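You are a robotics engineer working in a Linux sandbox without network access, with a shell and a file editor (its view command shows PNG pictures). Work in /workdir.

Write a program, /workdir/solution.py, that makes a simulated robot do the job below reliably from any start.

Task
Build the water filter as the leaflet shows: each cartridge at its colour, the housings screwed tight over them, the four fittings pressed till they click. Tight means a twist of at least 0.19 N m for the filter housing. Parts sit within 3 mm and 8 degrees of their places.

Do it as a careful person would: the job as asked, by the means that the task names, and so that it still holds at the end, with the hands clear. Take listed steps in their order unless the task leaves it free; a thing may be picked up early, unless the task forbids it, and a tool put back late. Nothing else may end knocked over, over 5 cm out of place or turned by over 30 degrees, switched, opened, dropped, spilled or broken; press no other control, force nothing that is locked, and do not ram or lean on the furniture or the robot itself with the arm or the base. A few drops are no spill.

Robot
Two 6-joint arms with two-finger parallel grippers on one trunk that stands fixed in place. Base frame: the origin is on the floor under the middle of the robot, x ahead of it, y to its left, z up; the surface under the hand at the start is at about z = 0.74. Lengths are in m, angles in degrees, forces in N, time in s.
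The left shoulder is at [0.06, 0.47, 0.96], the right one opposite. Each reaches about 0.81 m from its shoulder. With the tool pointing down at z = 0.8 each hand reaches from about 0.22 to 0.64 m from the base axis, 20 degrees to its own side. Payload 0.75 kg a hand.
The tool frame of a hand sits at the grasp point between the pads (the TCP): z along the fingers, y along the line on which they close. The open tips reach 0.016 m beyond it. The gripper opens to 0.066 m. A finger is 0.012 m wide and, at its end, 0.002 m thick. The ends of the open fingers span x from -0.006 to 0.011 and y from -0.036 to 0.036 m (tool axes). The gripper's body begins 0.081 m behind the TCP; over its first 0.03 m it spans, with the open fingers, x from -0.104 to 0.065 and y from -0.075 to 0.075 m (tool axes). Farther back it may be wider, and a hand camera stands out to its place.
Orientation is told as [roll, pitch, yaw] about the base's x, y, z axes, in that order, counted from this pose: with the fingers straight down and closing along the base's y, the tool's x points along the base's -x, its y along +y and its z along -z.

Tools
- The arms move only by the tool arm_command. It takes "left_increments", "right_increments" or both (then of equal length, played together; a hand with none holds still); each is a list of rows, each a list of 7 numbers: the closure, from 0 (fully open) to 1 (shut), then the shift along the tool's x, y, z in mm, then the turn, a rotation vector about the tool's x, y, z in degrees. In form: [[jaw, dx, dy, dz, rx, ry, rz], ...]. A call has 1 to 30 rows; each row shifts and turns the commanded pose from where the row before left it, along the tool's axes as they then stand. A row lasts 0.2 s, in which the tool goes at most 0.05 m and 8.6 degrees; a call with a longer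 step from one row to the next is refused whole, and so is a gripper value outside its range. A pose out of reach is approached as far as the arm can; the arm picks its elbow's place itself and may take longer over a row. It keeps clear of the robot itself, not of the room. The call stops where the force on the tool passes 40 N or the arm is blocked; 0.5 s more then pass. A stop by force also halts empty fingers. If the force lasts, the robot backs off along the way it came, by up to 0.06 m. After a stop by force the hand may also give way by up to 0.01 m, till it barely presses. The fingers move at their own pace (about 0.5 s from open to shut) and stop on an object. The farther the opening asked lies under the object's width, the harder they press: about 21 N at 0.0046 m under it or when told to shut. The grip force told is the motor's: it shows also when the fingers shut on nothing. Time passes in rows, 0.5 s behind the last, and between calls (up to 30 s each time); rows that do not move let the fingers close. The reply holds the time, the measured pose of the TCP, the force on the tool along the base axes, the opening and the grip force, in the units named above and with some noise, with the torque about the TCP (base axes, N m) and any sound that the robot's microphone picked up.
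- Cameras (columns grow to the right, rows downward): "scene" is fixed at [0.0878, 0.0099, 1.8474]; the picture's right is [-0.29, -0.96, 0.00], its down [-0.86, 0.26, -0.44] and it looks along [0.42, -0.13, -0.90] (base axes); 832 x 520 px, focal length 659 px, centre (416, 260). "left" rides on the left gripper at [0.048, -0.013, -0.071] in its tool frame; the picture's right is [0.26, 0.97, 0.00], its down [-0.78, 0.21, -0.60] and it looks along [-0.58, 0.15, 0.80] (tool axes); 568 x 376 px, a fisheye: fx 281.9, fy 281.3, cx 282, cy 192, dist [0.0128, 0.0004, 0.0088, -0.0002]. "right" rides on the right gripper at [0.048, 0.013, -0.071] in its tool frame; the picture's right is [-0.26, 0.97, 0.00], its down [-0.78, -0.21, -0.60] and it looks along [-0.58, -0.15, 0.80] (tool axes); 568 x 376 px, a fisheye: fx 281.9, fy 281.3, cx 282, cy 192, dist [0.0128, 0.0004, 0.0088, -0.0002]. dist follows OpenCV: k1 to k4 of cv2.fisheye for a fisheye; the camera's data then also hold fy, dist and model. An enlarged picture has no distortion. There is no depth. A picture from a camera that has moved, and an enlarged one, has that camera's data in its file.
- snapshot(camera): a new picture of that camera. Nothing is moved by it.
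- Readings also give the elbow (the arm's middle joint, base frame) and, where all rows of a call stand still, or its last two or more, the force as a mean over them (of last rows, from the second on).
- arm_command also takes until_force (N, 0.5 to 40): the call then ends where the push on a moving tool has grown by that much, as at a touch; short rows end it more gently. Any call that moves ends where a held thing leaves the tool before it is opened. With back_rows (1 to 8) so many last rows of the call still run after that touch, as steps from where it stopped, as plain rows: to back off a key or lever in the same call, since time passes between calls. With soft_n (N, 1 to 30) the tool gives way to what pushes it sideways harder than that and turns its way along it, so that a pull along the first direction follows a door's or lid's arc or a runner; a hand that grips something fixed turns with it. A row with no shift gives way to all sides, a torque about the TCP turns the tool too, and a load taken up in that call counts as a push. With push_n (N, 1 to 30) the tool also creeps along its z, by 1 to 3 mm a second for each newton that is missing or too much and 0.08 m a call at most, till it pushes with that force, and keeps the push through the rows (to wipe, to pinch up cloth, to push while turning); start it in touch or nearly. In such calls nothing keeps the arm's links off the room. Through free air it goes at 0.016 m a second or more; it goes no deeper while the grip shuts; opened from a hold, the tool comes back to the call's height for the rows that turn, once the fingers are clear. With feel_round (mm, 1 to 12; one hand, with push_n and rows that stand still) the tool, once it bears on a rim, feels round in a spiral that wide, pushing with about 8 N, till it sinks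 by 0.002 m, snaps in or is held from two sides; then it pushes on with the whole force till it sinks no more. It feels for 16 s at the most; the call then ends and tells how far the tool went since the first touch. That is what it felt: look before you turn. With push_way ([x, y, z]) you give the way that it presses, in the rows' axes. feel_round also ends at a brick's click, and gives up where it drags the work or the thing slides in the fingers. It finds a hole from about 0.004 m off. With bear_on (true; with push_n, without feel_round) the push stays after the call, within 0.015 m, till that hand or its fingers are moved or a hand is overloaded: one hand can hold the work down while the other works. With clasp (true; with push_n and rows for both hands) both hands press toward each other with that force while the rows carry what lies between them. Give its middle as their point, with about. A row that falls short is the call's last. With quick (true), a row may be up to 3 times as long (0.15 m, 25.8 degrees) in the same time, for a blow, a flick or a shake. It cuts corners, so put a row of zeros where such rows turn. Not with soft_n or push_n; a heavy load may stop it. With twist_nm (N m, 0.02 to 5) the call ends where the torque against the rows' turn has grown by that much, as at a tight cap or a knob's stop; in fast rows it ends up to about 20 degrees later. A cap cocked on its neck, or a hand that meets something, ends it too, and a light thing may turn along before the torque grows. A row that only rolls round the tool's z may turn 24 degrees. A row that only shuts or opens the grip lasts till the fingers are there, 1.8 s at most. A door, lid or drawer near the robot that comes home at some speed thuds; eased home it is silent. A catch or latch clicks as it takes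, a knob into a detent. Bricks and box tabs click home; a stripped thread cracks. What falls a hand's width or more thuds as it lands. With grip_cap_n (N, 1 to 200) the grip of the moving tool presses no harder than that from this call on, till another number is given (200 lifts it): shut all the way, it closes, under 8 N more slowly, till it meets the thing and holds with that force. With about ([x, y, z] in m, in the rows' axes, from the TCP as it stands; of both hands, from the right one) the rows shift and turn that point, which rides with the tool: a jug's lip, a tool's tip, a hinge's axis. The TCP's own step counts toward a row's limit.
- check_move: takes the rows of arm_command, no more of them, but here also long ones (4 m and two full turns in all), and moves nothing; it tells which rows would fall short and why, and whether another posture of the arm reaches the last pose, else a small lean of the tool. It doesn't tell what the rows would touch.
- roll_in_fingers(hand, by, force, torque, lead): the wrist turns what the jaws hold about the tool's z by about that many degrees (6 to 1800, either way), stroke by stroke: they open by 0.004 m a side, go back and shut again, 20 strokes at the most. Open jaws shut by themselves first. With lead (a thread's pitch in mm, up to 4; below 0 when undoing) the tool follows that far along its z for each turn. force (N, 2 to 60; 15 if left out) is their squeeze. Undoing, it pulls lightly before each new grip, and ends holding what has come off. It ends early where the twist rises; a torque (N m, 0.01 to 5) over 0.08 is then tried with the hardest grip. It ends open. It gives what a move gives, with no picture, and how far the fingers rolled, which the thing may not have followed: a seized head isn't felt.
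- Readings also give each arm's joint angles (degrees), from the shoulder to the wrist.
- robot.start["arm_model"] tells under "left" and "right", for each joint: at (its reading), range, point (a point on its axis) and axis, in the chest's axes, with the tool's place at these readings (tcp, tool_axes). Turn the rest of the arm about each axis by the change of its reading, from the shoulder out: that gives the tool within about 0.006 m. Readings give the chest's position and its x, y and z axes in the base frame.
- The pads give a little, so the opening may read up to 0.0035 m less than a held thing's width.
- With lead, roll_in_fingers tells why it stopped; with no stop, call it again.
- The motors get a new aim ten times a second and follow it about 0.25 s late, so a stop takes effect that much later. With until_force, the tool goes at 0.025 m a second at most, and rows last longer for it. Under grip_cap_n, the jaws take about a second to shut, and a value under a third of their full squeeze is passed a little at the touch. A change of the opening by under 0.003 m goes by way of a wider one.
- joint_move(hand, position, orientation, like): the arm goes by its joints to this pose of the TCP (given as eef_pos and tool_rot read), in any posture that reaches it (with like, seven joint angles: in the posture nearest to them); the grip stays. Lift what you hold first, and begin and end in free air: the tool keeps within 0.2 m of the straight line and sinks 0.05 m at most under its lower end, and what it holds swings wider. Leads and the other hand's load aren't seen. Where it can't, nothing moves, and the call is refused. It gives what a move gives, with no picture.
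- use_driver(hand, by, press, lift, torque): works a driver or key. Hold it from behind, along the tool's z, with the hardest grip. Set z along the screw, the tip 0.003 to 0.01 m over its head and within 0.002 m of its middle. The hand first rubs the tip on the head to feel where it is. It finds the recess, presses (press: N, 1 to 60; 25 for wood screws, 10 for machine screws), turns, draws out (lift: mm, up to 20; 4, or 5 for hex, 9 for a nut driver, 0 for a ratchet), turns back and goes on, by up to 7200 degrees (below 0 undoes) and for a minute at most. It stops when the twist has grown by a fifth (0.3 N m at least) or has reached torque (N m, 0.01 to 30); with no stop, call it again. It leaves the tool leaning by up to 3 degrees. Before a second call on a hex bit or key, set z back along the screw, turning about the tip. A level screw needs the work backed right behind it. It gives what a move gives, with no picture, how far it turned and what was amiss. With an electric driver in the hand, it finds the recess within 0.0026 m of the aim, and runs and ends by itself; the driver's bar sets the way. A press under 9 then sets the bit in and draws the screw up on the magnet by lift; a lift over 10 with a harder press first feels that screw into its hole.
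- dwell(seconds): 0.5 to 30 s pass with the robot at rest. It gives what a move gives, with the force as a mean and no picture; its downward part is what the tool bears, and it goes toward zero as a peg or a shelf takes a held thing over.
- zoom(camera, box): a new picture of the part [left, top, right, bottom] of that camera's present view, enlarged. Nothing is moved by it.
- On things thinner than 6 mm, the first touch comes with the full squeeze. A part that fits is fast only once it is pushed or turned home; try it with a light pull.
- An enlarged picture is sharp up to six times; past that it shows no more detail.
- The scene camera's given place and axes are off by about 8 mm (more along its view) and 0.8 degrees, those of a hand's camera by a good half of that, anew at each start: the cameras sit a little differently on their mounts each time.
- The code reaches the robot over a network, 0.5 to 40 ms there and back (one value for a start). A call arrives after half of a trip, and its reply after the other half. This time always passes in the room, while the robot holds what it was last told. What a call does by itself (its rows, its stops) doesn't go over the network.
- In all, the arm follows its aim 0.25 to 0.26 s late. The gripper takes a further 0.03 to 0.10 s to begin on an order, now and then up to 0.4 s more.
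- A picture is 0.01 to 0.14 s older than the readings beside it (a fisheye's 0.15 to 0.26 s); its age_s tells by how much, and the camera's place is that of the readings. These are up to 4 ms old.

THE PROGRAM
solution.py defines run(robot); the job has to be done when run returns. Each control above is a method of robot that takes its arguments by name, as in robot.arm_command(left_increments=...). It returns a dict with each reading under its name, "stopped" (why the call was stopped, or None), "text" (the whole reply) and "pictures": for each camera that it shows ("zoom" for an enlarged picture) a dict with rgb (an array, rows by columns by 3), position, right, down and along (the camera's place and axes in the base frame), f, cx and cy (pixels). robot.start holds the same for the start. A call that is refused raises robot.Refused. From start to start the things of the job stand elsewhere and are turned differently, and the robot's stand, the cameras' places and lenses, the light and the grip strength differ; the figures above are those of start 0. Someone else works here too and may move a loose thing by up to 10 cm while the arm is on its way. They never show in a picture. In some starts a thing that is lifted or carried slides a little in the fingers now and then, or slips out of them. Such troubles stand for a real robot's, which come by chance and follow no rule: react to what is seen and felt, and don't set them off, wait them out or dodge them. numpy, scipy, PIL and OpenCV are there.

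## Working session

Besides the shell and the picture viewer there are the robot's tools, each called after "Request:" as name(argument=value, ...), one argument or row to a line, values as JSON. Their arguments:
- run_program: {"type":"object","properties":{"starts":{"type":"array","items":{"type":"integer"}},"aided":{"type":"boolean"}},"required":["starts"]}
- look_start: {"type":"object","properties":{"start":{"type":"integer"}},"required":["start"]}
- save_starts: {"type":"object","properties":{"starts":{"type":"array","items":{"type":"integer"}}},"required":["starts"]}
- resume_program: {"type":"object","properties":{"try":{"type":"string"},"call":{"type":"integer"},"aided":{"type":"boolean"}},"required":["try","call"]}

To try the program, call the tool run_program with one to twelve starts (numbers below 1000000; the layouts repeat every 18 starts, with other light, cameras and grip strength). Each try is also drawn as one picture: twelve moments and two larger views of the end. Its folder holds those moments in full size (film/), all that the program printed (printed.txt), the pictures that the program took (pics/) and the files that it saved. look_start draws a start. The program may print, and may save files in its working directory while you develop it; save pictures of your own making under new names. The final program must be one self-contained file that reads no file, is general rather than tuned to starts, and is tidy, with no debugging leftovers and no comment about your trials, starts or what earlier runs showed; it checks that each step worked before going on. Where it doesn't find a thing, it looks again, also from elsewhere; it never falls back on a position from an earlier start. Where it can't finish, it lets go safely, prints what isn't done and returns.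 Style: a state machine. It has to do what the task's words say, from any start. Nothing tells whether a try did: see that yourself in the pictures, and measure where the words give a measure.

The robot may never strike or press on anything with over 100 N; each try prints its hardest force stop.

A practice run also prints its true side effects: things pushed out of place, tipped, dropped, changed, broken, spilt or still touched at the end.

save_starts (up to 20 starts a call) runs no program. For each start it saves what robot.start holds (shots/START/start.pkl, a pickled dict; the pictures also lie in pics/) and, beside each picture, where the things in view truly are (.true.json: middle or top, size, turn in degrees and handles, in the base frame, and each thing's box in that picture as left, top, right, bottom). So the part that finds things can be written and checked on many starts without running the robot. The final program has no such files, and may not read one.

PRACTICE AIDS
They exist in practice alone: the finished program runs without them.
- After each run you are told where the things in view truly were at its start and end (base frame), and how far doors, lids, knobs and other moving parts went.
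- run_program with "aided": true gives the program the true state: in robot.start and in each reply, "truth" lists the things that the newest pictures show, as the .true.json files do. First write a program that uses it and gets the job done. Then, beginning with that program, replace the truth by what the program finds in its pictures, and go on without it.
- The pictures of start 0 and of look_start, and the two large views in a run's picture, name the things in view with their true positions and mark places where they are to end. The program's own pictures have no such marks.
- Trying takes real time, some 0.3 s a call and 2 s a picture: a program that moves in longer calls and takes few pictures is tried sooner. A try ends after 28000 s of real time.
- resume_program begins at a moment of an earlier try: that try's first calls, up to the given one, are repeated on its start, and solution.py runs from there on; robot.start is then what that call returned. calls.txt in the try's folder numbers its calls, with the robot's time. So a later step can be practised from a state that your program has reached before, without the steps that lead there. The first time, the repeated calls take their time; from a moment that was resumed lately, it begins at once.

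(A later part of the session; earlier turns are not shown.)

```bash
cd /workdir; cat src/d_parts.py src/e_belief.py src/f_arm.py
```

```text
# ------------------------------------------------------------------------------------- parts

TABLE = 0.74
BOARD_THICKNESS = 9 * MM
BOSSES = [(-86, 24), (0, 24), (86, 24)]
INLET, VENT, TAP, OUTLET = (-104, -38), (-43, -38), (43, -38), (104, -38)
BASE_HEIGHT = 33.4 * MM
HOLDERS = [(-265.4, -105.6, 16.5), (-213, -105.6, 16.5), (205.1, -105.7, 17)]
STEM = [(0, 3.7), (1.5, 4.9), (12.4, 4.9)]


def base_shape():
    """The origin is the middle of the top; x runs from IN to OUT and y toward the housings."""
    shape = Shape().box((-130, -62, -26.5), (130, 62, 0), tone=1)
    shape.line([(130, -62, -26.5), (-130, -62, -26.5), (-130, 62, -26.5), (130, 62, -26.5), (130, -62, -26.5)])
    for place in BOSSES:
        shape.lathe([(0, 26.7), (1.7, 26.7)], (*place, 0), tone=-1)
        shape.lathe([(0, 23.5), (9.7, 23.5)], (*place, 0))
        shape.lathe([(9.7, 6.3), (21.3, 6.3), (25.7, 3.7)], (*place, 0), tone=-1)
    for place in (INLET, VENT, OUTLET):
        shape.ring((*place, 0), 5.4, tone=-1)
    return shape.lathe([(0, 3.9), (12, 3.9), (14, 2.5)], (*TAP, 0), tone=-1)


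def board_shape():
    """The origin is the middle of the top; the blocks with the holes are on its -y side."""
    shape = Shape().box((-317, -170, -9), (317, 170, 0), tone=0)
    shape.line([(317, -170, -9), (-317, -170, -9), (-317, 170, -9), (317, 170, -9), (317, -170, -9)])
    shape.box((-284.4, -124, 0), (-186.4, -86.5, 16.5), tone=0).box((179.7, -131, 0), (230.7, -80, 17), tone=0)
    for place in HOLDERS:
        shape.ring(place, 5.6, tone=-1)
    return shape


def leaflet_shape():
    """The origin is the middle of the front edge on the table; the sheet leans back toward y."""
    face = [(-210, 0, 1), (210, 0, 1), (210, 141, 264), (-210, 141, 264)]
    return Shape().hull(face + [(-210, 190, 0), (210, 190, 0)]).line(face + face[:1])


def cartridge_shape():
    return Shape().lathe([(0, 19.4), (91.2, 19.4)], creases=(0, 1)).ring((0, 0, 91.2), 8.75).ring((0, 0, 0), 8.75)


def housing_shape():
    shape = Shape().lathe([(0, 27.6), (16, 27.6)], creases=(0, 1))
    shape.lathe([(8, 27), (101, 27), (106.8, 24.4), (110.6, 17.5)], clear=True)
    return shape.lathe([(8, 23.9), (100.8, 23.9), (105.7, 20.6)])


def stopper_shape():
    return Shape().lathe(STEM + [(15.8, 8.2), (26.4, 8.2), (28.8, 7.2)], creases=(5,))


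def knob_shape():
    return Shape().lathe([(0, 12), (1, 13.15), (16.8, 13.15), (19, 11.5)])


def elbow_shape():
    shape = Shape().lathe([(0, 3.8), (1.5, 5), (13.2, 5), (13.2, 9), (37, 9), (38.9, 7.4)])
    return shape.lathe([(0, 7.5), (21.8, 7.5), (21.8, 5.8), (25, 5.8)], (0, 0, 30.1), (1, 0, 0), creases=(2,))


def spout_shape():
    shape = Shape().lathe(STEM + [(12.4, 12.45), (29.7, 12.45), (35, 5.3), (35, 4.5), (79.8, 4.5)])
    arc = [(26 - 26 * np.cos(a), 0, 79.8 + 26 * np.sin(a)) for a in np.arange(9) * np.pi / 8]
    joints = np.array(arc + [(52, 0, 71)])
    for a, b in zip(joints, joints[1:]):
        shape.lathe([(0, 4.5), (norm(b - a), 4.5)], a, b - a)
    del shape.rings[-19:-1]
    return shape


def finger_section(z):
    """Least and greatest x, inner and outer y of a shut finger at this z, in millimetres."""
    back = 16 - z
    return -1 - 0.36 * back, 9 + 0.196 * back, 0.1 * back, 1.7 + 0.441 * back


def finger_edges(gap):
    """The edges of the fingers that a hand camera sees clearly, in the tool frame."""
    (x0, x1, y0, y1), (u0, u1, v0, v1) = finger_section(16), finger_section(-34)
    chains = [[(u0, v0, -34), (x0, y0, 16), (x1, y0, 16)], [(x1, y1, 16), (u1, v1, -34)],
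              [(-8.9, v0, -34), (2.7, 1.75, -1.8), (9, v0, -34)]]
    shape = Shape()
    for side in (1, -1):
        for chain in chains:
            shape.line((np.array(chain) + (0, gap / MM / 2, 0)) * (1, side, 1))
    return shape


def finger_bodies(gap):
    shape = Shape()
    corners = [(x, y, z) for z in (16, -55) for x in finger_section(z)[:2] for y in finger_section(z)[2:]]
    for side in (1, -1):
        shape.hull((np.array(corners) + (0, gap / MM / 2, 0)) * (1, side, 1))
    return shape


def gripper_balls(gap):
    """Centres and radii of balls that fill the hand, in the tool frame, and the room each needs."""
    balls = []
    for z in (15, 9, 1, -9, -21, -35, -50, -68):
        x0, x1, y0, y1 = finger_section(max(z, -55))
        radius = (y1 - y0) / 2
        balls += [(x, side * (gap / MM / 2 + y0 + radius), z, radius, min(1 + (15 - z) / 12, 4))
                  for x in np.linspace(x0 + 0.7 * radius, x1 - 0.7 * radius, 3) for side in (1, -1)]
    balls += [(x, y, -93, 15, 5) for x in (8, -24) for y in (-62, -31, 0, 31, 62)]
    balls += [(x, side * y, z, r, 5) for x, y, z, r in ((52, 12, -79, 17), (-98, 8, -106, 21), (-78, 8, -116, 21)) for side in (1, -1)]
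    balls += [(32, 0, -92, 16, 5), (-52, 0, -115, 20, 5), (-10, 0, -127, 42, 5), (0, 0, -165, 38, 8), (0, 0, -205, 42, 8)]
    balls = np.array(balls) * MM
    return balls[:, :3], balls[:, 3], balls[:, 4]


# ------------------------------------------------------------------------------------ belief

class Belief:
    """One Gaussian over the errors of all poses and calibrations, updated from picture fits."""

    SIZE = 160

    def __init__(self):
        self.covariance = np.zeros((self.SIZE, self.SIZE))
        self.members, self.used = [], 0

    def enrol(self, member, count):
        self.members.append(member)
        self.used += count
        return slice(self.used - count, self.used)

    def fade(self, slots, share, doubt):
        """Keeps this share of the errors in the slots and adds new, independent doubt."""
        self.covariance[slots] *= share
        self.covariance[:, slots] *= share
        self.covariance[slots, slots] += doubt @ doubt.T

    def update(self, jacobian, prior, twist, information):
        """Takes in a fitted twist, which already weighs the picture against the prior."""
        link = self.covariance @ jacobian.T
        step = link @ np.linalg.solve(prior, twist)
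        self.covariance -= link @ information @ np.linalg.solve(np.eye(6) + prior @ information, link.T)
        self.covariance = (self.covariance + self.covariance.T) / 2
        self.correct(step)

    def observe(self, row, miss, doubt):
        """Takes in that one quantity, with this row of the Jacobian, is greater by so much."""
        link = self.covariance @ row
        variance = row @ link + doubt ** 2
        self.covariance -= np.outer(link, link) / variance
        self.correct(link * miss / variance)

    def correct(self, step):
        for member in self.members:
            member.correct(step[member.slots])

    def redefine(self, slots, jacobian):
        change = np.eye(self.SIZE)
        change[slots] = jacobian
        self.covariance = change @ self.covariance @ change.T


class Body:
    """Something with an uncertain pose in the frame of its parent, or of the robot."""

    def __init__(self, belief, local, doubt, parent=None, pivot=(0, 0, 0)):
        self.belief, self.slots, self.pivot = belief, belief.enrol(self, 6), np.array(pivot, float)
        self.put(local, doubt, parent)

    def put(self, local, doubt, parent=None):
        self.local, self.parent = local, parent
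        self.belief.fade(self.slots, 0.0, doubt)

    def pass_to(self, parent):
        """From now on it moves with this parent; what is known of its pose is kept."""
        local, middle = self.pose, self.middle
        jacobian = self.jacobian(middle)
        if parent is not None:
            local = inverse(parent.pose) @ local
            jacobian = twist_map(middle, middle, parent.pose[:3, :3].T) @ (jacobian - parent.jacobian(middle))
        self.belief.redefine(self.slots, jacobian)
        self.local, self.parent = local, parent

    def loosen(self, doubt):
        self.belief.fade(self.slots, 1.0, doubt)

    @property
    def pose(self):
        return self.local if self.parent is None else self.parent.pose @ self.local

    @property
    def middle(self):
        return apply(self.pose, self.pivot)

    def jacobian(self, point):
        """The body's twist about the point, per unit of each error."""
        jacobian = np.zeros((6, Belief.SIZE)) if self.parent is None else self.parent.jacobian(point)
        axes = np.eye(3) if self.parent is None else self.parent.pose[:3, :3]
        jacobian[:, self.slots] += twist_map(self.middle, point, axes)
        return jacobian

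    def correct(self, step):
        self.local = moved(self.local, step, apply(self.local, self.pivot))


class Camera(Body):
    white = np.full(3, 230.0)       # how it shows the top of the filter base


# -------------------------------------------------------------------------------------- arms

SHOULDERS = {"left": np.array([0.06, 0.47, 0.96]), "right": np.array([0.06, -0.47, 0.96])}
UPPER_ARM, UPPER_ARM_BEND = np.hypot(0.05955, 0.3), np.arctan2(0.05955, 0.3)
FOREARM, HAND = 0.3, 0.2
WRIST_TO_TOOL = np.array([[0, 0, 1.0], [0, 1, 0], [-1, 0, 0]])
TOOL_DOWN = np.diag([-1.0, 1, -1])
JOINT_LOW = np.array([-100, -60, 22, -125, 14, -165]) * DEG
JOINT_HIGH = np.array([100, 69, 160, 125, 120, 165]) * DEG
FRICTION = np.array([[0.13, 0.42, 0.42, 0.16, 0.17, 0.18], [0, 0.78, 0, 0, 0, 0]]) * DEG       # at rest, and per unit of load
SAG = np.array([0, -1.37, -0.6, -4, -1, 0]) * DEG
STIFFNESS = np.array([165.0, 230, 280, 60, 170, 11])          # N m per radian
OPEN = 0.066


def chain(shoulder, angles):
    """The tool pose at these joint angles, and each joint's axis and a point on it."""
    waist = rot_z(angles[0])
    elbow = shoulder + waist @ rot_y(angles[1] + UPPER_ARM_BEND) @ (UP * UPPER_ARM)
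    forearm = waist @ rot_y(angles[1] + angles[2] - np.pi / 2)
    wrist = elbow + forearm[:, 0] * FOREARM
    hand = forearm @ rot_x(angles[3]) @ rot_y(angles[4])
    tool = hand @ rot_x(angles[5]) @ WRIST_TO_TOOL
    axes = np.array([UP, waist[:, 1], waist[:, 1], forearm[:, 0], hand[:, 1], hand[:, 0]])
    return frame(tool, wrist + tool[:, 2] * HAND), axes, np.array([shoulder, shoulder, elbow, wrist, wrist, wrist])


def joint_angles(shoulder, poses):
    """Joint angles for tool poses, with the elbow up and the wrist bent forward."""
    tool = poses[..., :3, :3]
    x, y, z = np.moveaxis(poses[..., :3, 3] - tool[..., 2] * HAND - shoulder, -1, 0)
    waist, out = np.arctan2(y, x), np.hypot(x, y)
    span = np.hypot(out, z)
    rise = np.arctan2(z, out) + np.arccos(np.clip((UPPER_ARM ** 2 + span ** 2 - FOREARM ** 2) / (2 * UPPER_ARM * span), -1, 1))
    pitch = np.arctan2(UPPER_ARM * np.sin(rise) - z, out - UPPER_ARM * np.cos(rise))
    ahead = np.stack([np.cos(waist) * np.cos(pitch), np.sin(waist) * np.cos(pitch), -np.sin(pitch)], -1)
    left = np.stack([-np.sin(waist), np.cos(waist), 0 * waist], -1)
    wrist = np.stack([ahead, left, np.cross(ahead, left)], -2) @ tool @ WRIST_TO_TOOL.T
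    lift = np.pi / 2 - rise - UPPER_ARM_BEND
    return np.stack([waist, lift, pitch + np.pi / 2 - lift, np.arctan2(wrist[..., 1, 0], -wrist[..., 2, 0]),
                     np.arccos(np.clip(wrist[..., 0, 0], -1, 1)), np.arctan2(wrist[..., 0, 1], wrist[..., 0, 2])], -1)


def joint_margin(angles):
    return np.minimum(angles - JOINT_LOW, JOINT_HIGH - angles).min(-1)


def play(angles):
    """The least and the greatest lead of the motors' aim at which the joints stay at these angles."""
    tool, axes, places = chain(np.zeros(3), angles)
    masses = np.array([places[2], places[3], apply(tool, (0, 0, -0.1))])
    shares = np.array([[1, 0.6, 1]] * 2 + [[0, 0.6, 1]] + [[0, 0, 1]] * 3)
    loads = np.sum(shares * np.sum(np.cross(UP, masses - places[:, None]) * axes[:, None], -1), 1)
    return SAG * loads + np.outer((-1, 1), FRICTION[0] + FRICTION[1] * np.abs(loads))


class Arm:
    """One arm: its calibration, and motion that makes up for the friction in its joints."""

    CALIBRATION = np.diag([*(np.array([0.8, 0.6, 0.5, 2, 1.5, 2]) * DEG), *[2.5 * MM] * 3])
    SLACK = spread(0.5 * MM, tilt=0.15 * DEG)

    def __init__(self, robot, belief, side):
        self.robot, self.belief, self.side = robot, belief, side
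        self.errors = np.zeros(15)      # joint offsets, shift of the shoulder, unexplained twist
        self.slots = belief.enrol(self, 15)
        self.slack_slots = slice(self.slots.start + 9, self.slots.stop)
        belief.fade(slice(self.slots.start, self.slack_slots.start), 0.0, self.CALIBRATION)
        belief.fade(self.slack_slots, 0.0, self.SLACK)
        self.trim = np.zeros((2, 6))    # what the joints' play differs from the usual near this posture
        self.jaw, self.held, self.readings = 0.0, None, None
        self.calibrated = self.clicked = False
        self.take(robot.start)
        self.aim = self.readings                # what the motors were last told
        self.aim_known = False
        self.lens = robot.start["pictures"][side]
        self.mount = inverse(self.read_pose(robot.start)) @ camera_pose(self.lens)
        doubt = twist_map(np.zeros(3), np.zeros(3), self.mount[:3, :3]) @ spread(2.7 * MM, 4.5 * MM, 0.3 * DEG)
        self.camera = Camera(belief, self.mount, doubt, self)

    # -- where the tool is

    def read_pose(self, reply):
        turn = Rotation.from_euler("xyz", reply[self.side + "_tool_rot"], degrees=True).as_matrix()
        return frame(turn @ TOOL_DOWN, reply[self.side + "_eef_pos"])

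    def take(self, reply):
        self.reply, self.gap = reply, reply[self.side + "_finger_gap"]
        for line in reply["text"].splitlines():
            for sound in re.findall("snap|click|pop", line) if line.startswith("heard") else []:
                self.clicked = sound != "pop"
        self.note(self.read_pose(reply))

    def note(self, read_pose):
        readings = joint_angles(SHOULDERS[self.side], read_pose)
        if self.readings is not None:
            share = np.exp(-norm(wrap(readings - self.readings)) / 0.8)
            self.errors[9:] *= share
            self.trim *= share
            self.belief.fade(self.slack_slots, share, self.SLACK * np.sqrt(1 - share ** 2))
        self.readings = readings

    @property
    def shoulder(self):
        return SHOULDERS[self.side] + self.errors[6:9]

    @property
    def angles(self):
        return self.readings + self.errors[:6]

    @property
    def pose(self):
        return self.tool_at(self.angles)

    def tool_at(self, angles):
        pose = chain(self.shoulder, angles)[0]
        return moved(pose, self.errors[9:], pose[:3, 3])

    def solve(self, pose):
        return joint_angles(self.shoulder, moved(pose, -self.errors[9:], pose[:3, 3]))

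    def joint_twists(self, point):
        _, axes, places = chain(self.shoulder, self.angles)
        return np.vstack([np.cross(axes, point - places).T, axes.T])

    def jacobian(self, point):
        jacobian = np.zeros((6, Belief.SIZE))
        slack = twist_map(self.pose[:3, 3], point, np.eye(3))
        jacobian[:, self.slots] = np.hstack([self.joint_twists(point), np.eye(6, 3), slack])
        return jacobian

    def correct(self, step):
        self.errors += step

    @property
    def force(self):
        return np.array(self.reply[self.side + "_contact_force"])

    @property
    def twist(self):
        """The torque that resists a turn about the tool's z."""
        return -self.pose[:3, 2] @ self.reply[self.side + "_wrist_torque"]

    # -- motion

    def reset_aim(self):
        """Rows only shift the motors' aim; this sets it outright."""
        aim = self.readings + play(self.readings).mean(0)
        pose = chain(SHOULDERS[self.side], aim)[0]
        turn = Rotation.from_matrix(pose[:3, :3] @ TOOL_DOWN).as_euler("xyz", degrees=True)
        try:
            self.take(self.robot.joint_move(hand=self.side, position=pose[:3, 3].tolist(), orientation=turn.tolist(),
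                                            like=list(self.reply[self.side + "_joint angles"])))
        except self.robot.Refused:
            return
        self.aim_known = not self.reply["stopped"]
        self.aim = aim if self.aim_known else self.readings

    def command(self, aims, rest=0, **options):
        """Leads the motors' aim through these joint readings.  False: it was stopped or fell short."""
        stations = [self.aim]
        for goal in aims:
            change = np.abs(goal - stations[-1])
            if change[:5].any():
                samples = [chain(self.shoulder, angles)[0] for angles in np.linspace(stations[-1], goal, 7)]
                strides = [np.max(np.divide(gap_between(a, b), (0.044, 8 * DEG))) for a, b in zip(samples, samples[1:])]
                count = int(max(6 * max(strides), change.max() / (11 * DEG))) + 1
            else:
                count = int(change[5] / (23 * DEG)) + 1
            stations += list(np.linspace(stations[-1], goal, count + 1)[1:])
        stations += stations[-1:] * rest
        poses = [chain(SHOULDERS[self.side], angles)[0] for angles in stations]
        steps = [inverse(a) @ b for a, b in zip(poses, poses[1:])]
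        rows = [[self.jaw, *np.round([*step[:3, 3] / MM, *rotvec(step[:3, :3]) / DEG], 6).tolist()] for step in steps]
        for first in range(0, len(rows), 30):
            self.take(self.robot.arm_command(**{self.side + "_increments": rows[first:first + 30]}, **options))
            if self.reply["stopped"] or "out of reach" in self.reply["text"]:
                self.aim, self.aim_known = self.readings, False
                return False
            self.aim = stations[min(first + 30, len(rows))]
        return True

    def lead_for(self, force, point):
        """How far the aim must lead the joints for the tool to exert this force at this point."""
        return self.joint_twists(point)[:3].T @ force / STIFFNESS

    def follow(self, path, rest=0, careful=False, load=np.zeros(6), **options):
        """Moves through true joint angles; careful takes up the joints' play before it starts."""
        here, aims = self.readings, []
        low, high = np.sort(play(here) + self.trim, 0) + load
        side = np.clip((self.aim - here - low) / np.maximum(high - low, 1e-6), 0, 1)
        for goal in np.array(path) - self.errors[:6]:
            side = np.where(np.abs(goal - here) > 0.05 * DEG, goal > here, side)
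            low, high = np.sort(play(goal) + self.trim, 0) + load
            lead = low + side * (high - low)
            if careful and not aims and np.abs(here + lead - self.aim).max() > 0.4 * DEG:
                aims.append(here + lead)
            aims.append(goal + lead)
            here = goal
        return self.command(aims, rest, **options)

    def line(self, goal, step=0.02, rest=0, free=True, **options):
        """Moves straight to the pose, about this far in each row; in free air, it learns from the miss."""
        start, angles, end = self.pose, self.angles, self.solve(goal)
        distance, angle = gap_between(start, goal)
        count = int(max(distance / step, angle / (6 * DEG))) + 1
        arrived = self.follow([self.solve(blend(start, goal, (k + 1) / count)) for k in range(count)], rest, True, **options)
        if arrived and free:
            ways = np.where(np.abs(end - angles) > 0.05 * DEG, np.sign(end - angles), 0)
            short = np.clip(end - self.angles, -0.4 * DEG, 0.4 * DEG) * np.abs(ways)
            self.trim += short * np.where([ways < 0, ways > 0], 0.75, 0.35)
        return arrived

    def settle(self, goal, tolerance, point=(0, 0, 0), tries=3):
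        """Corrects the pose until this point of the tool is within the tolerance."""
        for _ in range(tries):
            if norm(apply(self.pose, point) - apply(goal, point)) < tolerance or not self.line(goal, rest=1):
                break

    def roll(self, angle, **options):
        return self.command([self.aim + np.eye(6)[5] * angle], **options)

    def grip(self, opening, **options):
        self.jaw = float(np.clip(1 - opening / OPEN, 0, 1))
        self.command([], rest=1, **options)

    def push(self, force, point, rows=3, rest=0):
        """Leans on what the tool touches, with this force at this point and no torque."""
        lead, band = self.lead_for(force, point), play(self.readings)
        way = self.lead_for(unit(force) * 25, point)
        goal = self.readings + lead + np.clip(band.mean(0) + way, *band)
        return self.command(np.linspace(self.aim, goal, rows + 1)[1:], rest)

    # -- seeing

    def shape(self):
        """The arm's links and hand, roughly, as they hide things from the scene camera."""
        tool, _, places = chain(self.shoulder, self.angles)
        shape = Shape().hull(np.vstack([apply(tool, gripper_balls(self.gap)[0]) + 0.02 * way for way in (*np.eye(3), *-np.eye(3))]) / MM)
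        for a, b in zip(places[1:4] / MM, np.array([*places[2:4], apply(tool, (0, 0, -0.1))]) / MM):
            shape.lathe([(-40, 55), (norm(b - a) + 20, 55)], a, b - a)
        return shape

    def look(self, points, least=0.2):
        """An enlarged picture from the hand camera that takes in these points."""
        local = apply(inverse(self.camera.pose), points)
        flat = np.clip(local[:, :2] / np.maximum(local[:, 2:], 0.01), (-1.3, -0.75), (1.3, 0.75))
        (u, v), half = (flat.min(0) + flat.max(0)) / 2, max(np.ptp(flat, axis=0).max() / 2, least)
        ends = np.array([(u - half, v), (u + half, v)])
        ends *= (self.lens["f"] * np.arctan(norm(ends)) / np.maximum(norm(ends), 1e-9))[:, None]
        height, width = self.lens["rgb"].shape[:2]
        left, right = np.clip(ends[:, 0] + self.lens["cx"], 0, width).tolist()
        middle = float(np.clip(ends[:, 1].mean() + self.lens["cy"], 12, height - 12))
        picture = self.robot.zoom(camera=self.side, box=[left, middle - 10, right, middle + 10])["pictures"]["zoom"]
        self.note(camera_pose(picture) @ inverse(self.mount))
        return View(picture, self.camera)
```

```bash
cd /workdir; cat src/g_world.py
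```

```text
# ------------------------------------------------------------------------------------- world

STANDING, UPSIDE_DOWN = np.eye(3), rot_x(np.pi)
LYING, LYING_OVER = rot_x(np.pi / 2), rot_x(-np.pi / 2)
UNSEEN = Shape().box((200, -800, 740), (950, 500, 880))       # where things may stand
TRUNK = Shape().box((-200, -620, 500), (195, 620, 838))


@dataclass(eq=False)
class Kind:
    name: str
    shape: Shape
    middle: tuple               # a point near its centre, in millimetres
    rests: tuple                # the ways in which it can rest on a level surface, and their odds
    round: bool = True
    colour: tuple = None        # the usual colour as View.colours gives it, and the tolerance
    probes: tuple = ()          # heights on its axis where it shows this colour
    roughness: float = 0.15     # how far its edges may lie from the model's, in millimetres
    support: float = 0.5        # how much of its outline a picture must bear out


def cartridge_kind(name, colour, tolerance):
    return Kind(name, cartridge_shape(), (0, 0, 45.6), ((STANDING, 0), (LYING, -0.08)),
                colour=(colour, tolerance), probes=(15, 35, 55))


FINGERS = Kind("fingers", finger_bodies(0), (0, 0, 0), ())
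BASE = Kind("filter base", base_shape(), (0, 0, 0), ((STANDING, 0),), False)
BOARD = Kind("board", board_shape(), (0, 0, 0), ((STANDING, 0),), False, roughness=0.5, support=0.45)
LEAFLET = Kind("leaflet", leaflet_shape(), (0, 70, 132), ((STANDING, 0),), False, roughness=3.0, support=0.35)
SEDIMENT = cartridge_kind("sediment cartridge", (-0.3, 0.07, -0.2), (0.5, 0.09, 0.16))
CARBON = cartridge_kind("carbon cartridge", (-1.55, 0, 0), (0.85, 0.18, 0.25))
FINE = cartridge_kind("fine cartridge", (-1.0, -0.4, 0.5), (0.8, 0.25, 0.25))
HOUSING = Kind("housing", housing_shape(), (0, 0, 55.5), ((STANDING, 0), (LYING, -0.03), (UPSIDE_DOWN, -0.2)),
               colour=((-0.75, -0.17, 0.07), (0.5, 0.15, 0.17)), probes=(45, 60, 75, 90), support=0.45)
STOPPER = Kind("vent stopper", stopper_shape(), (0, 0, 19), ((STANDING, 0), (LYING, -0.08), (UPSIDE_DOWN, -0.15)),
               colour=((-1.0, 0.85, -0.1), (0.9, 0.35, 0.4)), probes=(18, 22, 26), roughness=0.3, support=0.55)
KNOB = Kind("tap knob", knob_shape(), (0, 0, 9.5), ((STANDING, 0), (LYING, -0.2)),
            colour=((-1.4, 0, 0), (0.85, 0.18, 0.25)), probes=(5, 10, 15), roughness=0.3, support=0.6)
ELBOW = Kind("inlet elbow", elbow_shape(), (4, 0, 24), ((LYING, 0), (LYING_OVER, 0), (UPSIDE_DOWN, -0.25)), False,
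             colour=((-0.8, 0.01, 0), (0.7, 0.13, 0.2)), probes=(16, 24, 32), roughness=0.3, support=0.6)
SPOUT = Kind("spout", spout_shape(), (15, 0, 55), ((rot_x(1.67), 0), (rot_x(-1.67), 0)), False,
             roughness=0.5, support=0.5)


class Thing(Body):
    """A thing in the room.  Its parent is the arm that holds it or the base that it sits in."""

    def __init__(self, belief, kind, parent=None):
        super().__init__(belief, np.eye(4), spread(0), parent, np.array(kind.middle) * MM)
        self.kind, self.shape, self.known = kind, kind.shape, False
        self.radius = norm(self.shape.points - self.pivot).max()

    @property
    def points(self):
        return apply(self.pose, self.shape.points)

    def distance(self, points):
        return self.shape.distance(apply(inverse(self.pose), points))


@dataclass
class Lead:
    """A place where a picture may show a thing."""
    view: View
    rest: np.ndarray        # the pose in which the thing would rest there
    doubt: np.ndarray
    match: Match
    odds: float

    @property
    def merit(self):
        return self.match.merit + self.odds


class World:
    """What is known of the room, and how pictures add to it."""

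    AREA = np.array([(0.2, -0.75), (0.95, 0.45)])

    def __init__(self, robot):
        self.robot, self.belief = robot, Belief()
        self.arms = [Arm(robot, self.belief, side) for side in ("right", "left")]
        self.lens = robot.start["pictures"]["scene"]
        self.camera = Camera(self.belief, camera_pose(self.lens), spread(8 * MM, 12 * MM, 0.8 * DEG))
        kinds = BOARD, BASE, LEAFLET, FINE, CARBON, SEDIMENT, HOUSING, HOUSING, HOUSING, STOPPER, KNOB, ELBOW, SPOUT
        self.things = [Thing(self.belief, kind) for kind in kinds]
        self.board, self.base, self.leaflet, *self.parts = self.things
        self.fingers = {arm: Thing(self.belief, FINGERS, arm) for arm in self.arms}
        self.clothes = Shape()
        self.mirages = []       # kinds and places that the scene camera showed and a hand camera did not

    def known(self, *left_out):
        return [thing for thing in self.things if thing.known and thing not in left_out]

    def level(self, points):
        """The height of the table, the board, its blocks or the base under each point."""
        height = np.full(points.shape[:-1], TABLE)
        for thing, top in ((self.board, TABLE + BOARD_THICKNESS), (self.base, TABLE + BOARD_THICKNESS + BASE_HEIGHT)):
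            local = apply(inverse(thing.pose), points)
            for corners in thing.shape.points[:8 * len(thing.shape.hulls) * thing.known].reshape(-1, 8, 3):
                low, high = corners.min(0), corners.max(0)
                height[np.all((local[..., :2] > low[:2]) & (local[..., :2] < high[:2]), -1)] = top + high[2]
        return height

    def ground(self, thing):
        """Takes in that a loose part rests on what is under it."""
        points = thing.points
        levels = self.level(points[:, None] + circle(UP, 4)[0] * 4 * MM)
        surely, perhaps = points[:, 2] - levels.min(1), points[:, 2] - levels.max(1)
        gaps = surely if surely.min() < 0 else perhaps
        if surely.min() < 0 or 0 < perhaps.min() < 8 * MM:
            self.belief.observe(thing.jacobian(points[gaps.argmin()])[2], -gaps.min(), 0.7 * MM)

    # -- pictures of the scene camera

    def scene_pixels(self, points):
        local = apply(inverse(self.camera.pose), points)
        return local[:, :2] / local[:, 2:] * self.lens["f"] + (self.lens["cx"], self.lens["cy"])

    def scene_zoom(self, corner, size):
        return self.robot.zoom(camera="scene", box=[*corner.tolist(), *(corner + size).tolist()])["pictures"]["zoom"]

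    def close_up(self, points):
        """An enlarged picture from the scene camera that takes in these points."""
        whole, pixels = np.array(self.lens["rgb"].shape[1::-1]), self.scene_pixels(points)
        size = whole * np.clip(np.max((np.ptp(pixels, axis=0) + 12) / whole), 1 / 6, 1)
        corner = np.clip((pixels.min(0) + pixels.max(0) - size) / 2, 0, whole - size)
        return View(self.scene_zoom(corner, size), self.camera)

    def overview(self):
        """The scene camera's whole view, pieced together at twice its size."""
        half = np.array(self.lens["rgb"].shape[1::-1]) / 2
        tiles = [[self.scene_zoom(half * (column, row), half) for column in (0, 1)] for row in (0, 1)]
        rgb = np.vstack([np.hstack([tile["rgb"] for tile in row]) for row in tiles])
        return View({**tiles[0][0], "rgb": rgb}, self.camera)

    # -- measuring

    def members(self, thing):
        """The shapes by which to fit a thing; while it is lost, what sits on it counts as well."""
        riders = [other for other in self.things if other.parent is thing and not thing.known]
        return [(thing.shape, np.eye(4))] + [(other.shape, other.local) for other in riders]

    def fitter(self, view, thing):
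        view.pose = view.camera.pose
        hiders = [(other.shape, other.pose, 1 * MM) for other in self.known(thing, self.board)
                  if other.parent is not thing or thing.known]
        for arm in self.arms:
            if arm.camera is view.camera:
                hiders.append((finger_bodies(arm.gap), arm.pose, 1 * MM))
            elif view.camera is self.camera:
                hiders.append((arm.shape(), np.eye(4), 0))
        return Fitter(view, self.members(thing), thing.pivot, hiders, thing.kind.roughness * MM)

    def measure(self, view, thing, effort=1.0, start=None, fitter=None):
        """Fits the thing near where it is believed to be.  None: too little of it is in view."""
        fitter = fitter or self.fitter(view, thing)
        pivot = thing.middle
        jacobian = thing.jacobian(pivot) - view.camera.jacobian(pivot)
        prior = jacobian @ self.belief.covariance @ jacobian.T + spread(0.15 * MM, tilt=0.05 * DEG) ** 2
        doubt = np.linalg.cholesky(prior)
        if len(fitter.outline(thing.pose)[0]) < 20:
            return None
        match = fitter.fit(thing.pose, doubt, effort) if start is None else fitter.refine(start, thing.pose, doubt, (3, 2))
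        if match.support < thing.kind.support or match.strain > 6.5:
            return False
        self.belief.update(jacobian, prior, twist_between(thing.pose, match.pose, pivot), match.information)
        return True

    def track(self, view, thing, doubts):
        """Measures the thing, allowing for ever greater movement until it is found."""
        fitter, kept = self.fitter(view, thing), self.belief.covariance.copy()
        for number, doubt in enumerate(doubts):
            thing.loosen(doubt)
            seen = self.measure(view, thing, 1 + number, fitter=fitter)
            if seen:
                if thing in self.parts and thing.parent is None:
                    self.ground(thing)
                return True
            self.belief.covariance = kept.copy()
            if seen is None:
                return None
        return False

    def is_there(self, view, thing):
        """Whether the picture bears out the thing's place.  None: too little of it is in view."""
        fitter = self.fitter(view, thing)
        whole = len(Fitter(view, fitter.members, thing.pivot).outline(thing.pose, border=None)[0])
        match = fitter.refine(thing.pose, thing.pose, spread(2 * MM, tilt=0.002 / thing.radius), (5, 3, 2))
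        return None if match.count < max(0.6 * whole, 12) else match.support > 0.8 * thing.kind.support

    def refresh(self):
        """Forgets the places of things that the scene camera no longer shows there."""
        loose = [thing for thing in self.known(self.board, self.leaflet) if thing.parent is None]
        view = self.close_up(np.vstack([thing.points for thing in loose]))
        for thing in loose:
            if self.is_there(view, thing) is False and self.is_there(self.close_up(thing.points), thing) is False:
                thing.known = False

    def take_white(self, view):
        """Notes how this camera shows the white top of the base."""
        top = apply(self.base.pose, np.array([(x, -16, 0) for x in range(-120, 121, 10)]) * MM)
        pixels = view.project(top)
        x, y = pixels[view.contains(pixels)].astype(int).T
        if len(x) > 5:
            view.camera.white = np.percentile(view.rgb[y, x], 75, axis=0)

    # -- finding

    def has_colour(self, view, kind, points):
        mean, tolerance = kind.colour
        return np.all(np.abs(view.colours(view.project(points)) - mean) < tolerance, -1)

    def places(self, view, thing, rest, step, near):
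        """Where the thing's middle might be if it rests in this way."""
        kind = thing.kind
        low, high = self.AREA if near is None else (near[:2] - 0.13, near[:2] + 0.13)
        x, y = np.meshgrid(*(np.arange(a, b, step) for a, b in zip(low, high + (0.12 * (kind is LEAFLET), 0))))
        places = np.column_stack([x.ravel(), y.ravel(), 0 * x.ravel()])
        ground = {BASE: TABLE + BOARD_THICKNESS + BASE_HEIGHT - 26.5 * MM, BOARD: TABLE, LEAFLET: TABLE}
        foot = 0.45 * np.ptp(thing.shape.points[:, 1]) * np.vstack([np.eye(2, 3), -np.eye(2, 3)])
        level = ground[kind] if kind in ground else np.sort(self.level(places[:, None] + foot), 1)[:, 1:3].mean(1)
        places[:, 2] = level - ((thing.shape.points - thing.pivot) @ rest[2]).min()
        places = places[view.contains(view.project(places)) & ((places - view.eye) @ view.pose[:3, 2] > 0.05)]
        if kind.colour:
            places = places[self.has_colour(view, kind, places)]
        if thing in self.parts and len(places):
            places = places[view.is_busy(places, min(thing.radius, 0.035)) & (self.clothes.distance(places) > -0.02)]
            for other in self.known(thing, self.board):
                if other.kind is not HOUSING:
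                    back = inverse(other.pose)
                    places = places[~other.shape.hides(apply(back, view.eye), apply(back, places), -2 * MM)]
        return places

    def sweep(self, view, thing, rest, places, step):
        """Rough poses at which the thing's outline lies on edges of the picture, best first."""
        fitter, found = Fitter(view, self.members(thing), thing.pivot), []
        if thing.kind.round and abs(rest[2, 2]) > 0.99:
            mains, turns = [0.0], [0.0]
        else:
            mains = [-np.pi / 2] if thing.kind in (BOARD, LEAFLET) else np.arange(6) * np.pi / 3
            count = int(np.ceil(np.pi / 3 * thing.radius / (1.5 * step)))
            turns = (np.arange(count) - (count - 1) / 2) * np.pi / 3 / count
        size = np.median(norm(places - view.eye)) * (0.2 if thing in self.parts else 0.13)
        cells = np.floor((places - places.min(0))[:, :2] / size) @ (1, 1000)
        for cell in np.unique(cells):
            group = places[cells == cell]
            centre = group[norm(group - group.mean(0)).argmin()]
            for main in mains:
                found += fitter.slide(frame(rot_z(main) @ rest, centre) @ shift(-thing.pivot), group, turns, step)
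        return sorted(found, key=lambda entry: -entry[0])

    def rest_doubt(self, thing, pose, across, yaw):
        """The doubt about a thing that rests on something, given that about its place and turn."""
        if thing not in self.parts:
            return spread(across, *{BASE: (2 * MM, 0.7 * DEG), BOARD: (0.5 * MM, 0.1 * DEG), LEAFLET: (6 * MM, DEG)}[thing.kind], yaw)
        uneven = np.ptp(self.level(apply(pose, thing.pivot + 1.15 * (thing.shape.points - thing.pivot)))) > 0
        if abs(pose[2, 2]) < 0.99 or not thing.kind.round:
            return spread(across, (5 if uneven else 1.5) * MM, (10 if uneven else 6) * DEG, yaw)
        return spread(across, (5 if uneven else 1) * MM, (8 if uneven and thing.kind is KNOB else 0.7) * DEG, DEG)

    def try_out(self, view, thing, rough, step, count, odds):
        """Fits the thing at the best few of the rough poses."""
        fitter, tried, leads = self.fitter(view, thing), [], []
        for score, pose in rough[:120]:
            fresh = all(np.any(np.array(gap_between(pose, other)) > (2 * step, 0.5)) for other in tried)
            if len(tried) < count and score > 0.55 * rough[0][0] and fresh and self.has_room(thing, pose):
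                tried.append(pose)
                doubt = self.rest_doubt(thing, pose, step, step / thing.radius)
                doubt += spread(0) if thing in self.parts else spread(0, 10 * MM, 0.7 * DEG, 0)
                match = fitter.fit(pose, doubt, 0.15, 1)
                hidden = 1 - match.count / max(len(Fitter(view, fitter.members, thing.pivot).outline(match.pose, border=None)[0]), 1)
                if match.count >= 12 and self.looks_like(view, thing.kind, match.pose):
                    leads.append(Lead(view, pose, doubt, match, odds - hidden ** 2 * (thing in self.parts)))
        return leads

    def look_closer(self, thing, lead, pictures):
        points = apply(lead.match.pose, thing.shape.points)
        shown = [view for view in pictures if view.contains(view.project(points), 20).all()]
        pictures += [] if shown else [self.close_up(points)]
        view = shown[0] if shown else pictures[-1]
        match = self.fitter(view, thing).refine(lead.match.pose, lead.rest, lead.doubt, (8, 5, 3, 2))
        return Lead(view, lead.rest, lead.doubt, match, lead.odds)

    def propped(self, thing, lead):
        """Leads for a small part that leans on something, near another lead."""
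        step, rough = 2 * MM, []
        grid = np.array([(x, y, 0) for x in range(-5, 6) for y in range(-5, 6)]) * step
        for tilt in np.arange(25, 130, 22) * DEG:
            for spin in [0.0] if thing.kind.round else np.arange(12) * np.pi / 6:
                rest = rot_x(tilt) @ rot_z(spin)
                middle = apply(lead.match.pose, thing.pivot)
                height = self.level(middle[None])[0] - ((thing.shape.points - thing.pivot) @ rest[2]).min()
                rough += self.sweep(lead.view, thing, rest, lead.view.on_level(lead.view.project(middle), height) + grid, step)[:3]
        return self.try_out(lead.view, thing, sorted(rough, key=lambda entry: -entry[0]), step, 5, -0.05)

    def find(self, view, thing, near=None):
        """Looks for the thing all over the picture, or near a place."""
        thing.known, kind, leads = False, thing.kind, []
        step = 0.004 + 0.03 * thing.radius
        for number, (rest, odds) in enumerate(kind.rests):
            if (kind, number) not in view.sweeps:
                places = self.places(view, thing, rest, step, near)
                view.sweeps[kind, number] = self.sweep(view, thing, rest, places, step) if len(places) else []
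            leads += self.try_out(view, thing, view.sweeps[kind, number], step, 3 if odds else 5, odds)
        for lead in leads if view.camera is self.camera else []:
            middle = apply(lead.match.pose, thing.pivot)
            lead.odds -= 0.25 * sum(other is kind and norm(place - middle) < 0.012 for other, place in self.mirages)
        leads.sort(key=lambda lead: -lead.merit)
        leads = [lead for lead in leads[:4] if lead.merit > max(0.6 * kind.support, 0.75 * leads[0].merit)]
        if view.camera is self.camera and thing in self.parts:
            pictures = []
            leads = sorted((self.look_closer(thing, lead, pictures) for lead in leads), key=lambda lead: -lead.merit)
        if leads and thing.radius < 0.03 and leads[0].merit < 0.76:
            leads += self.propped(thing, leads[0])
        best = max(leads, key=lambda lead: lead.merit, default=None)
        if best and best.merit > kind.support - 0.05:
            thing.put(best.rest, self.rest_doubt(thing, best.rest, 0.05, 0.2))
            thing.known = bool(self.measure(best.view, thing, start=best.match.pose))
            if thing.known and thing in self.parts:
                self.ground(thing)
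        return thing.known

    def has_room(self, thing, pose):
        core = apply(pose, thing.pivot + 0.6 * (thing.shape.points[::5] - thing.pivot))
        return thing not in self.parts or all(other.distance(core).min() > 0 for other in self.known(thing, self.board, self.leaflet))

    def looks_like(self, view, kind, pose):
        return not kind.colour or self.has_colour(view, kind, apply(pose, np.outer(kind.probes, UP) * MM)).mean() > 0.5

    def find_clothes(self, view):
        """Takes large patches of strong colour on the table for heaps of cloth."""
        cell = 0.005
        x, y = np.meshgrid(np.arange(0.1, 1.0, cell), np.arange(-0.95, 0.65, cell))
        ground = np.dstack([x, y, 0 * x + TABLE + 0.03])
        pixels = view.project(ground)
        strong = (norm(view.colours(pixels)[..., 1:]) > 0.55) & view.contains(pixels)
        strong = cv2.morphologyEx(np.uint8(strong), cv2.MORPH_CLOSE, np.ones((3, 3)))
        strong = cv2.morphologyEx(strong, cv2.MORPH_OPEN, cv2.getStructuringElement(cv2.MORPH_ELLIPSE, (13, 13)))
        count, labels = cv2.connectedComponents(cv2.erode(strong, np.ones((5, 5))))
        self.clothes = Shape()
        for label in range(1, count):
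            patch = ground[labels == label][:, :2]
            rim = patch[(patch @ circle(UP, 10)[0][:, :2].T).argmax(0)]
            crown = (rim + patch.mean(0)) / 2
            corners = [(*xy, z) for ring, z in ((rim, TABLE), (rim, TABLE + 0.03), (crown, TABLE + 0.085)) for xy in ring]
            self.clothes.hull(np.array(corners) / MM)

    def survey(self):
        """Looks with the scene camera for everything whose place isn't known."""
        view = self.overview()
        for thing in self.things:
            if not thing.known and self.find(view, thing) and thing is self.base:
                self.take_white(view)
                self.find_clothes(view)
```

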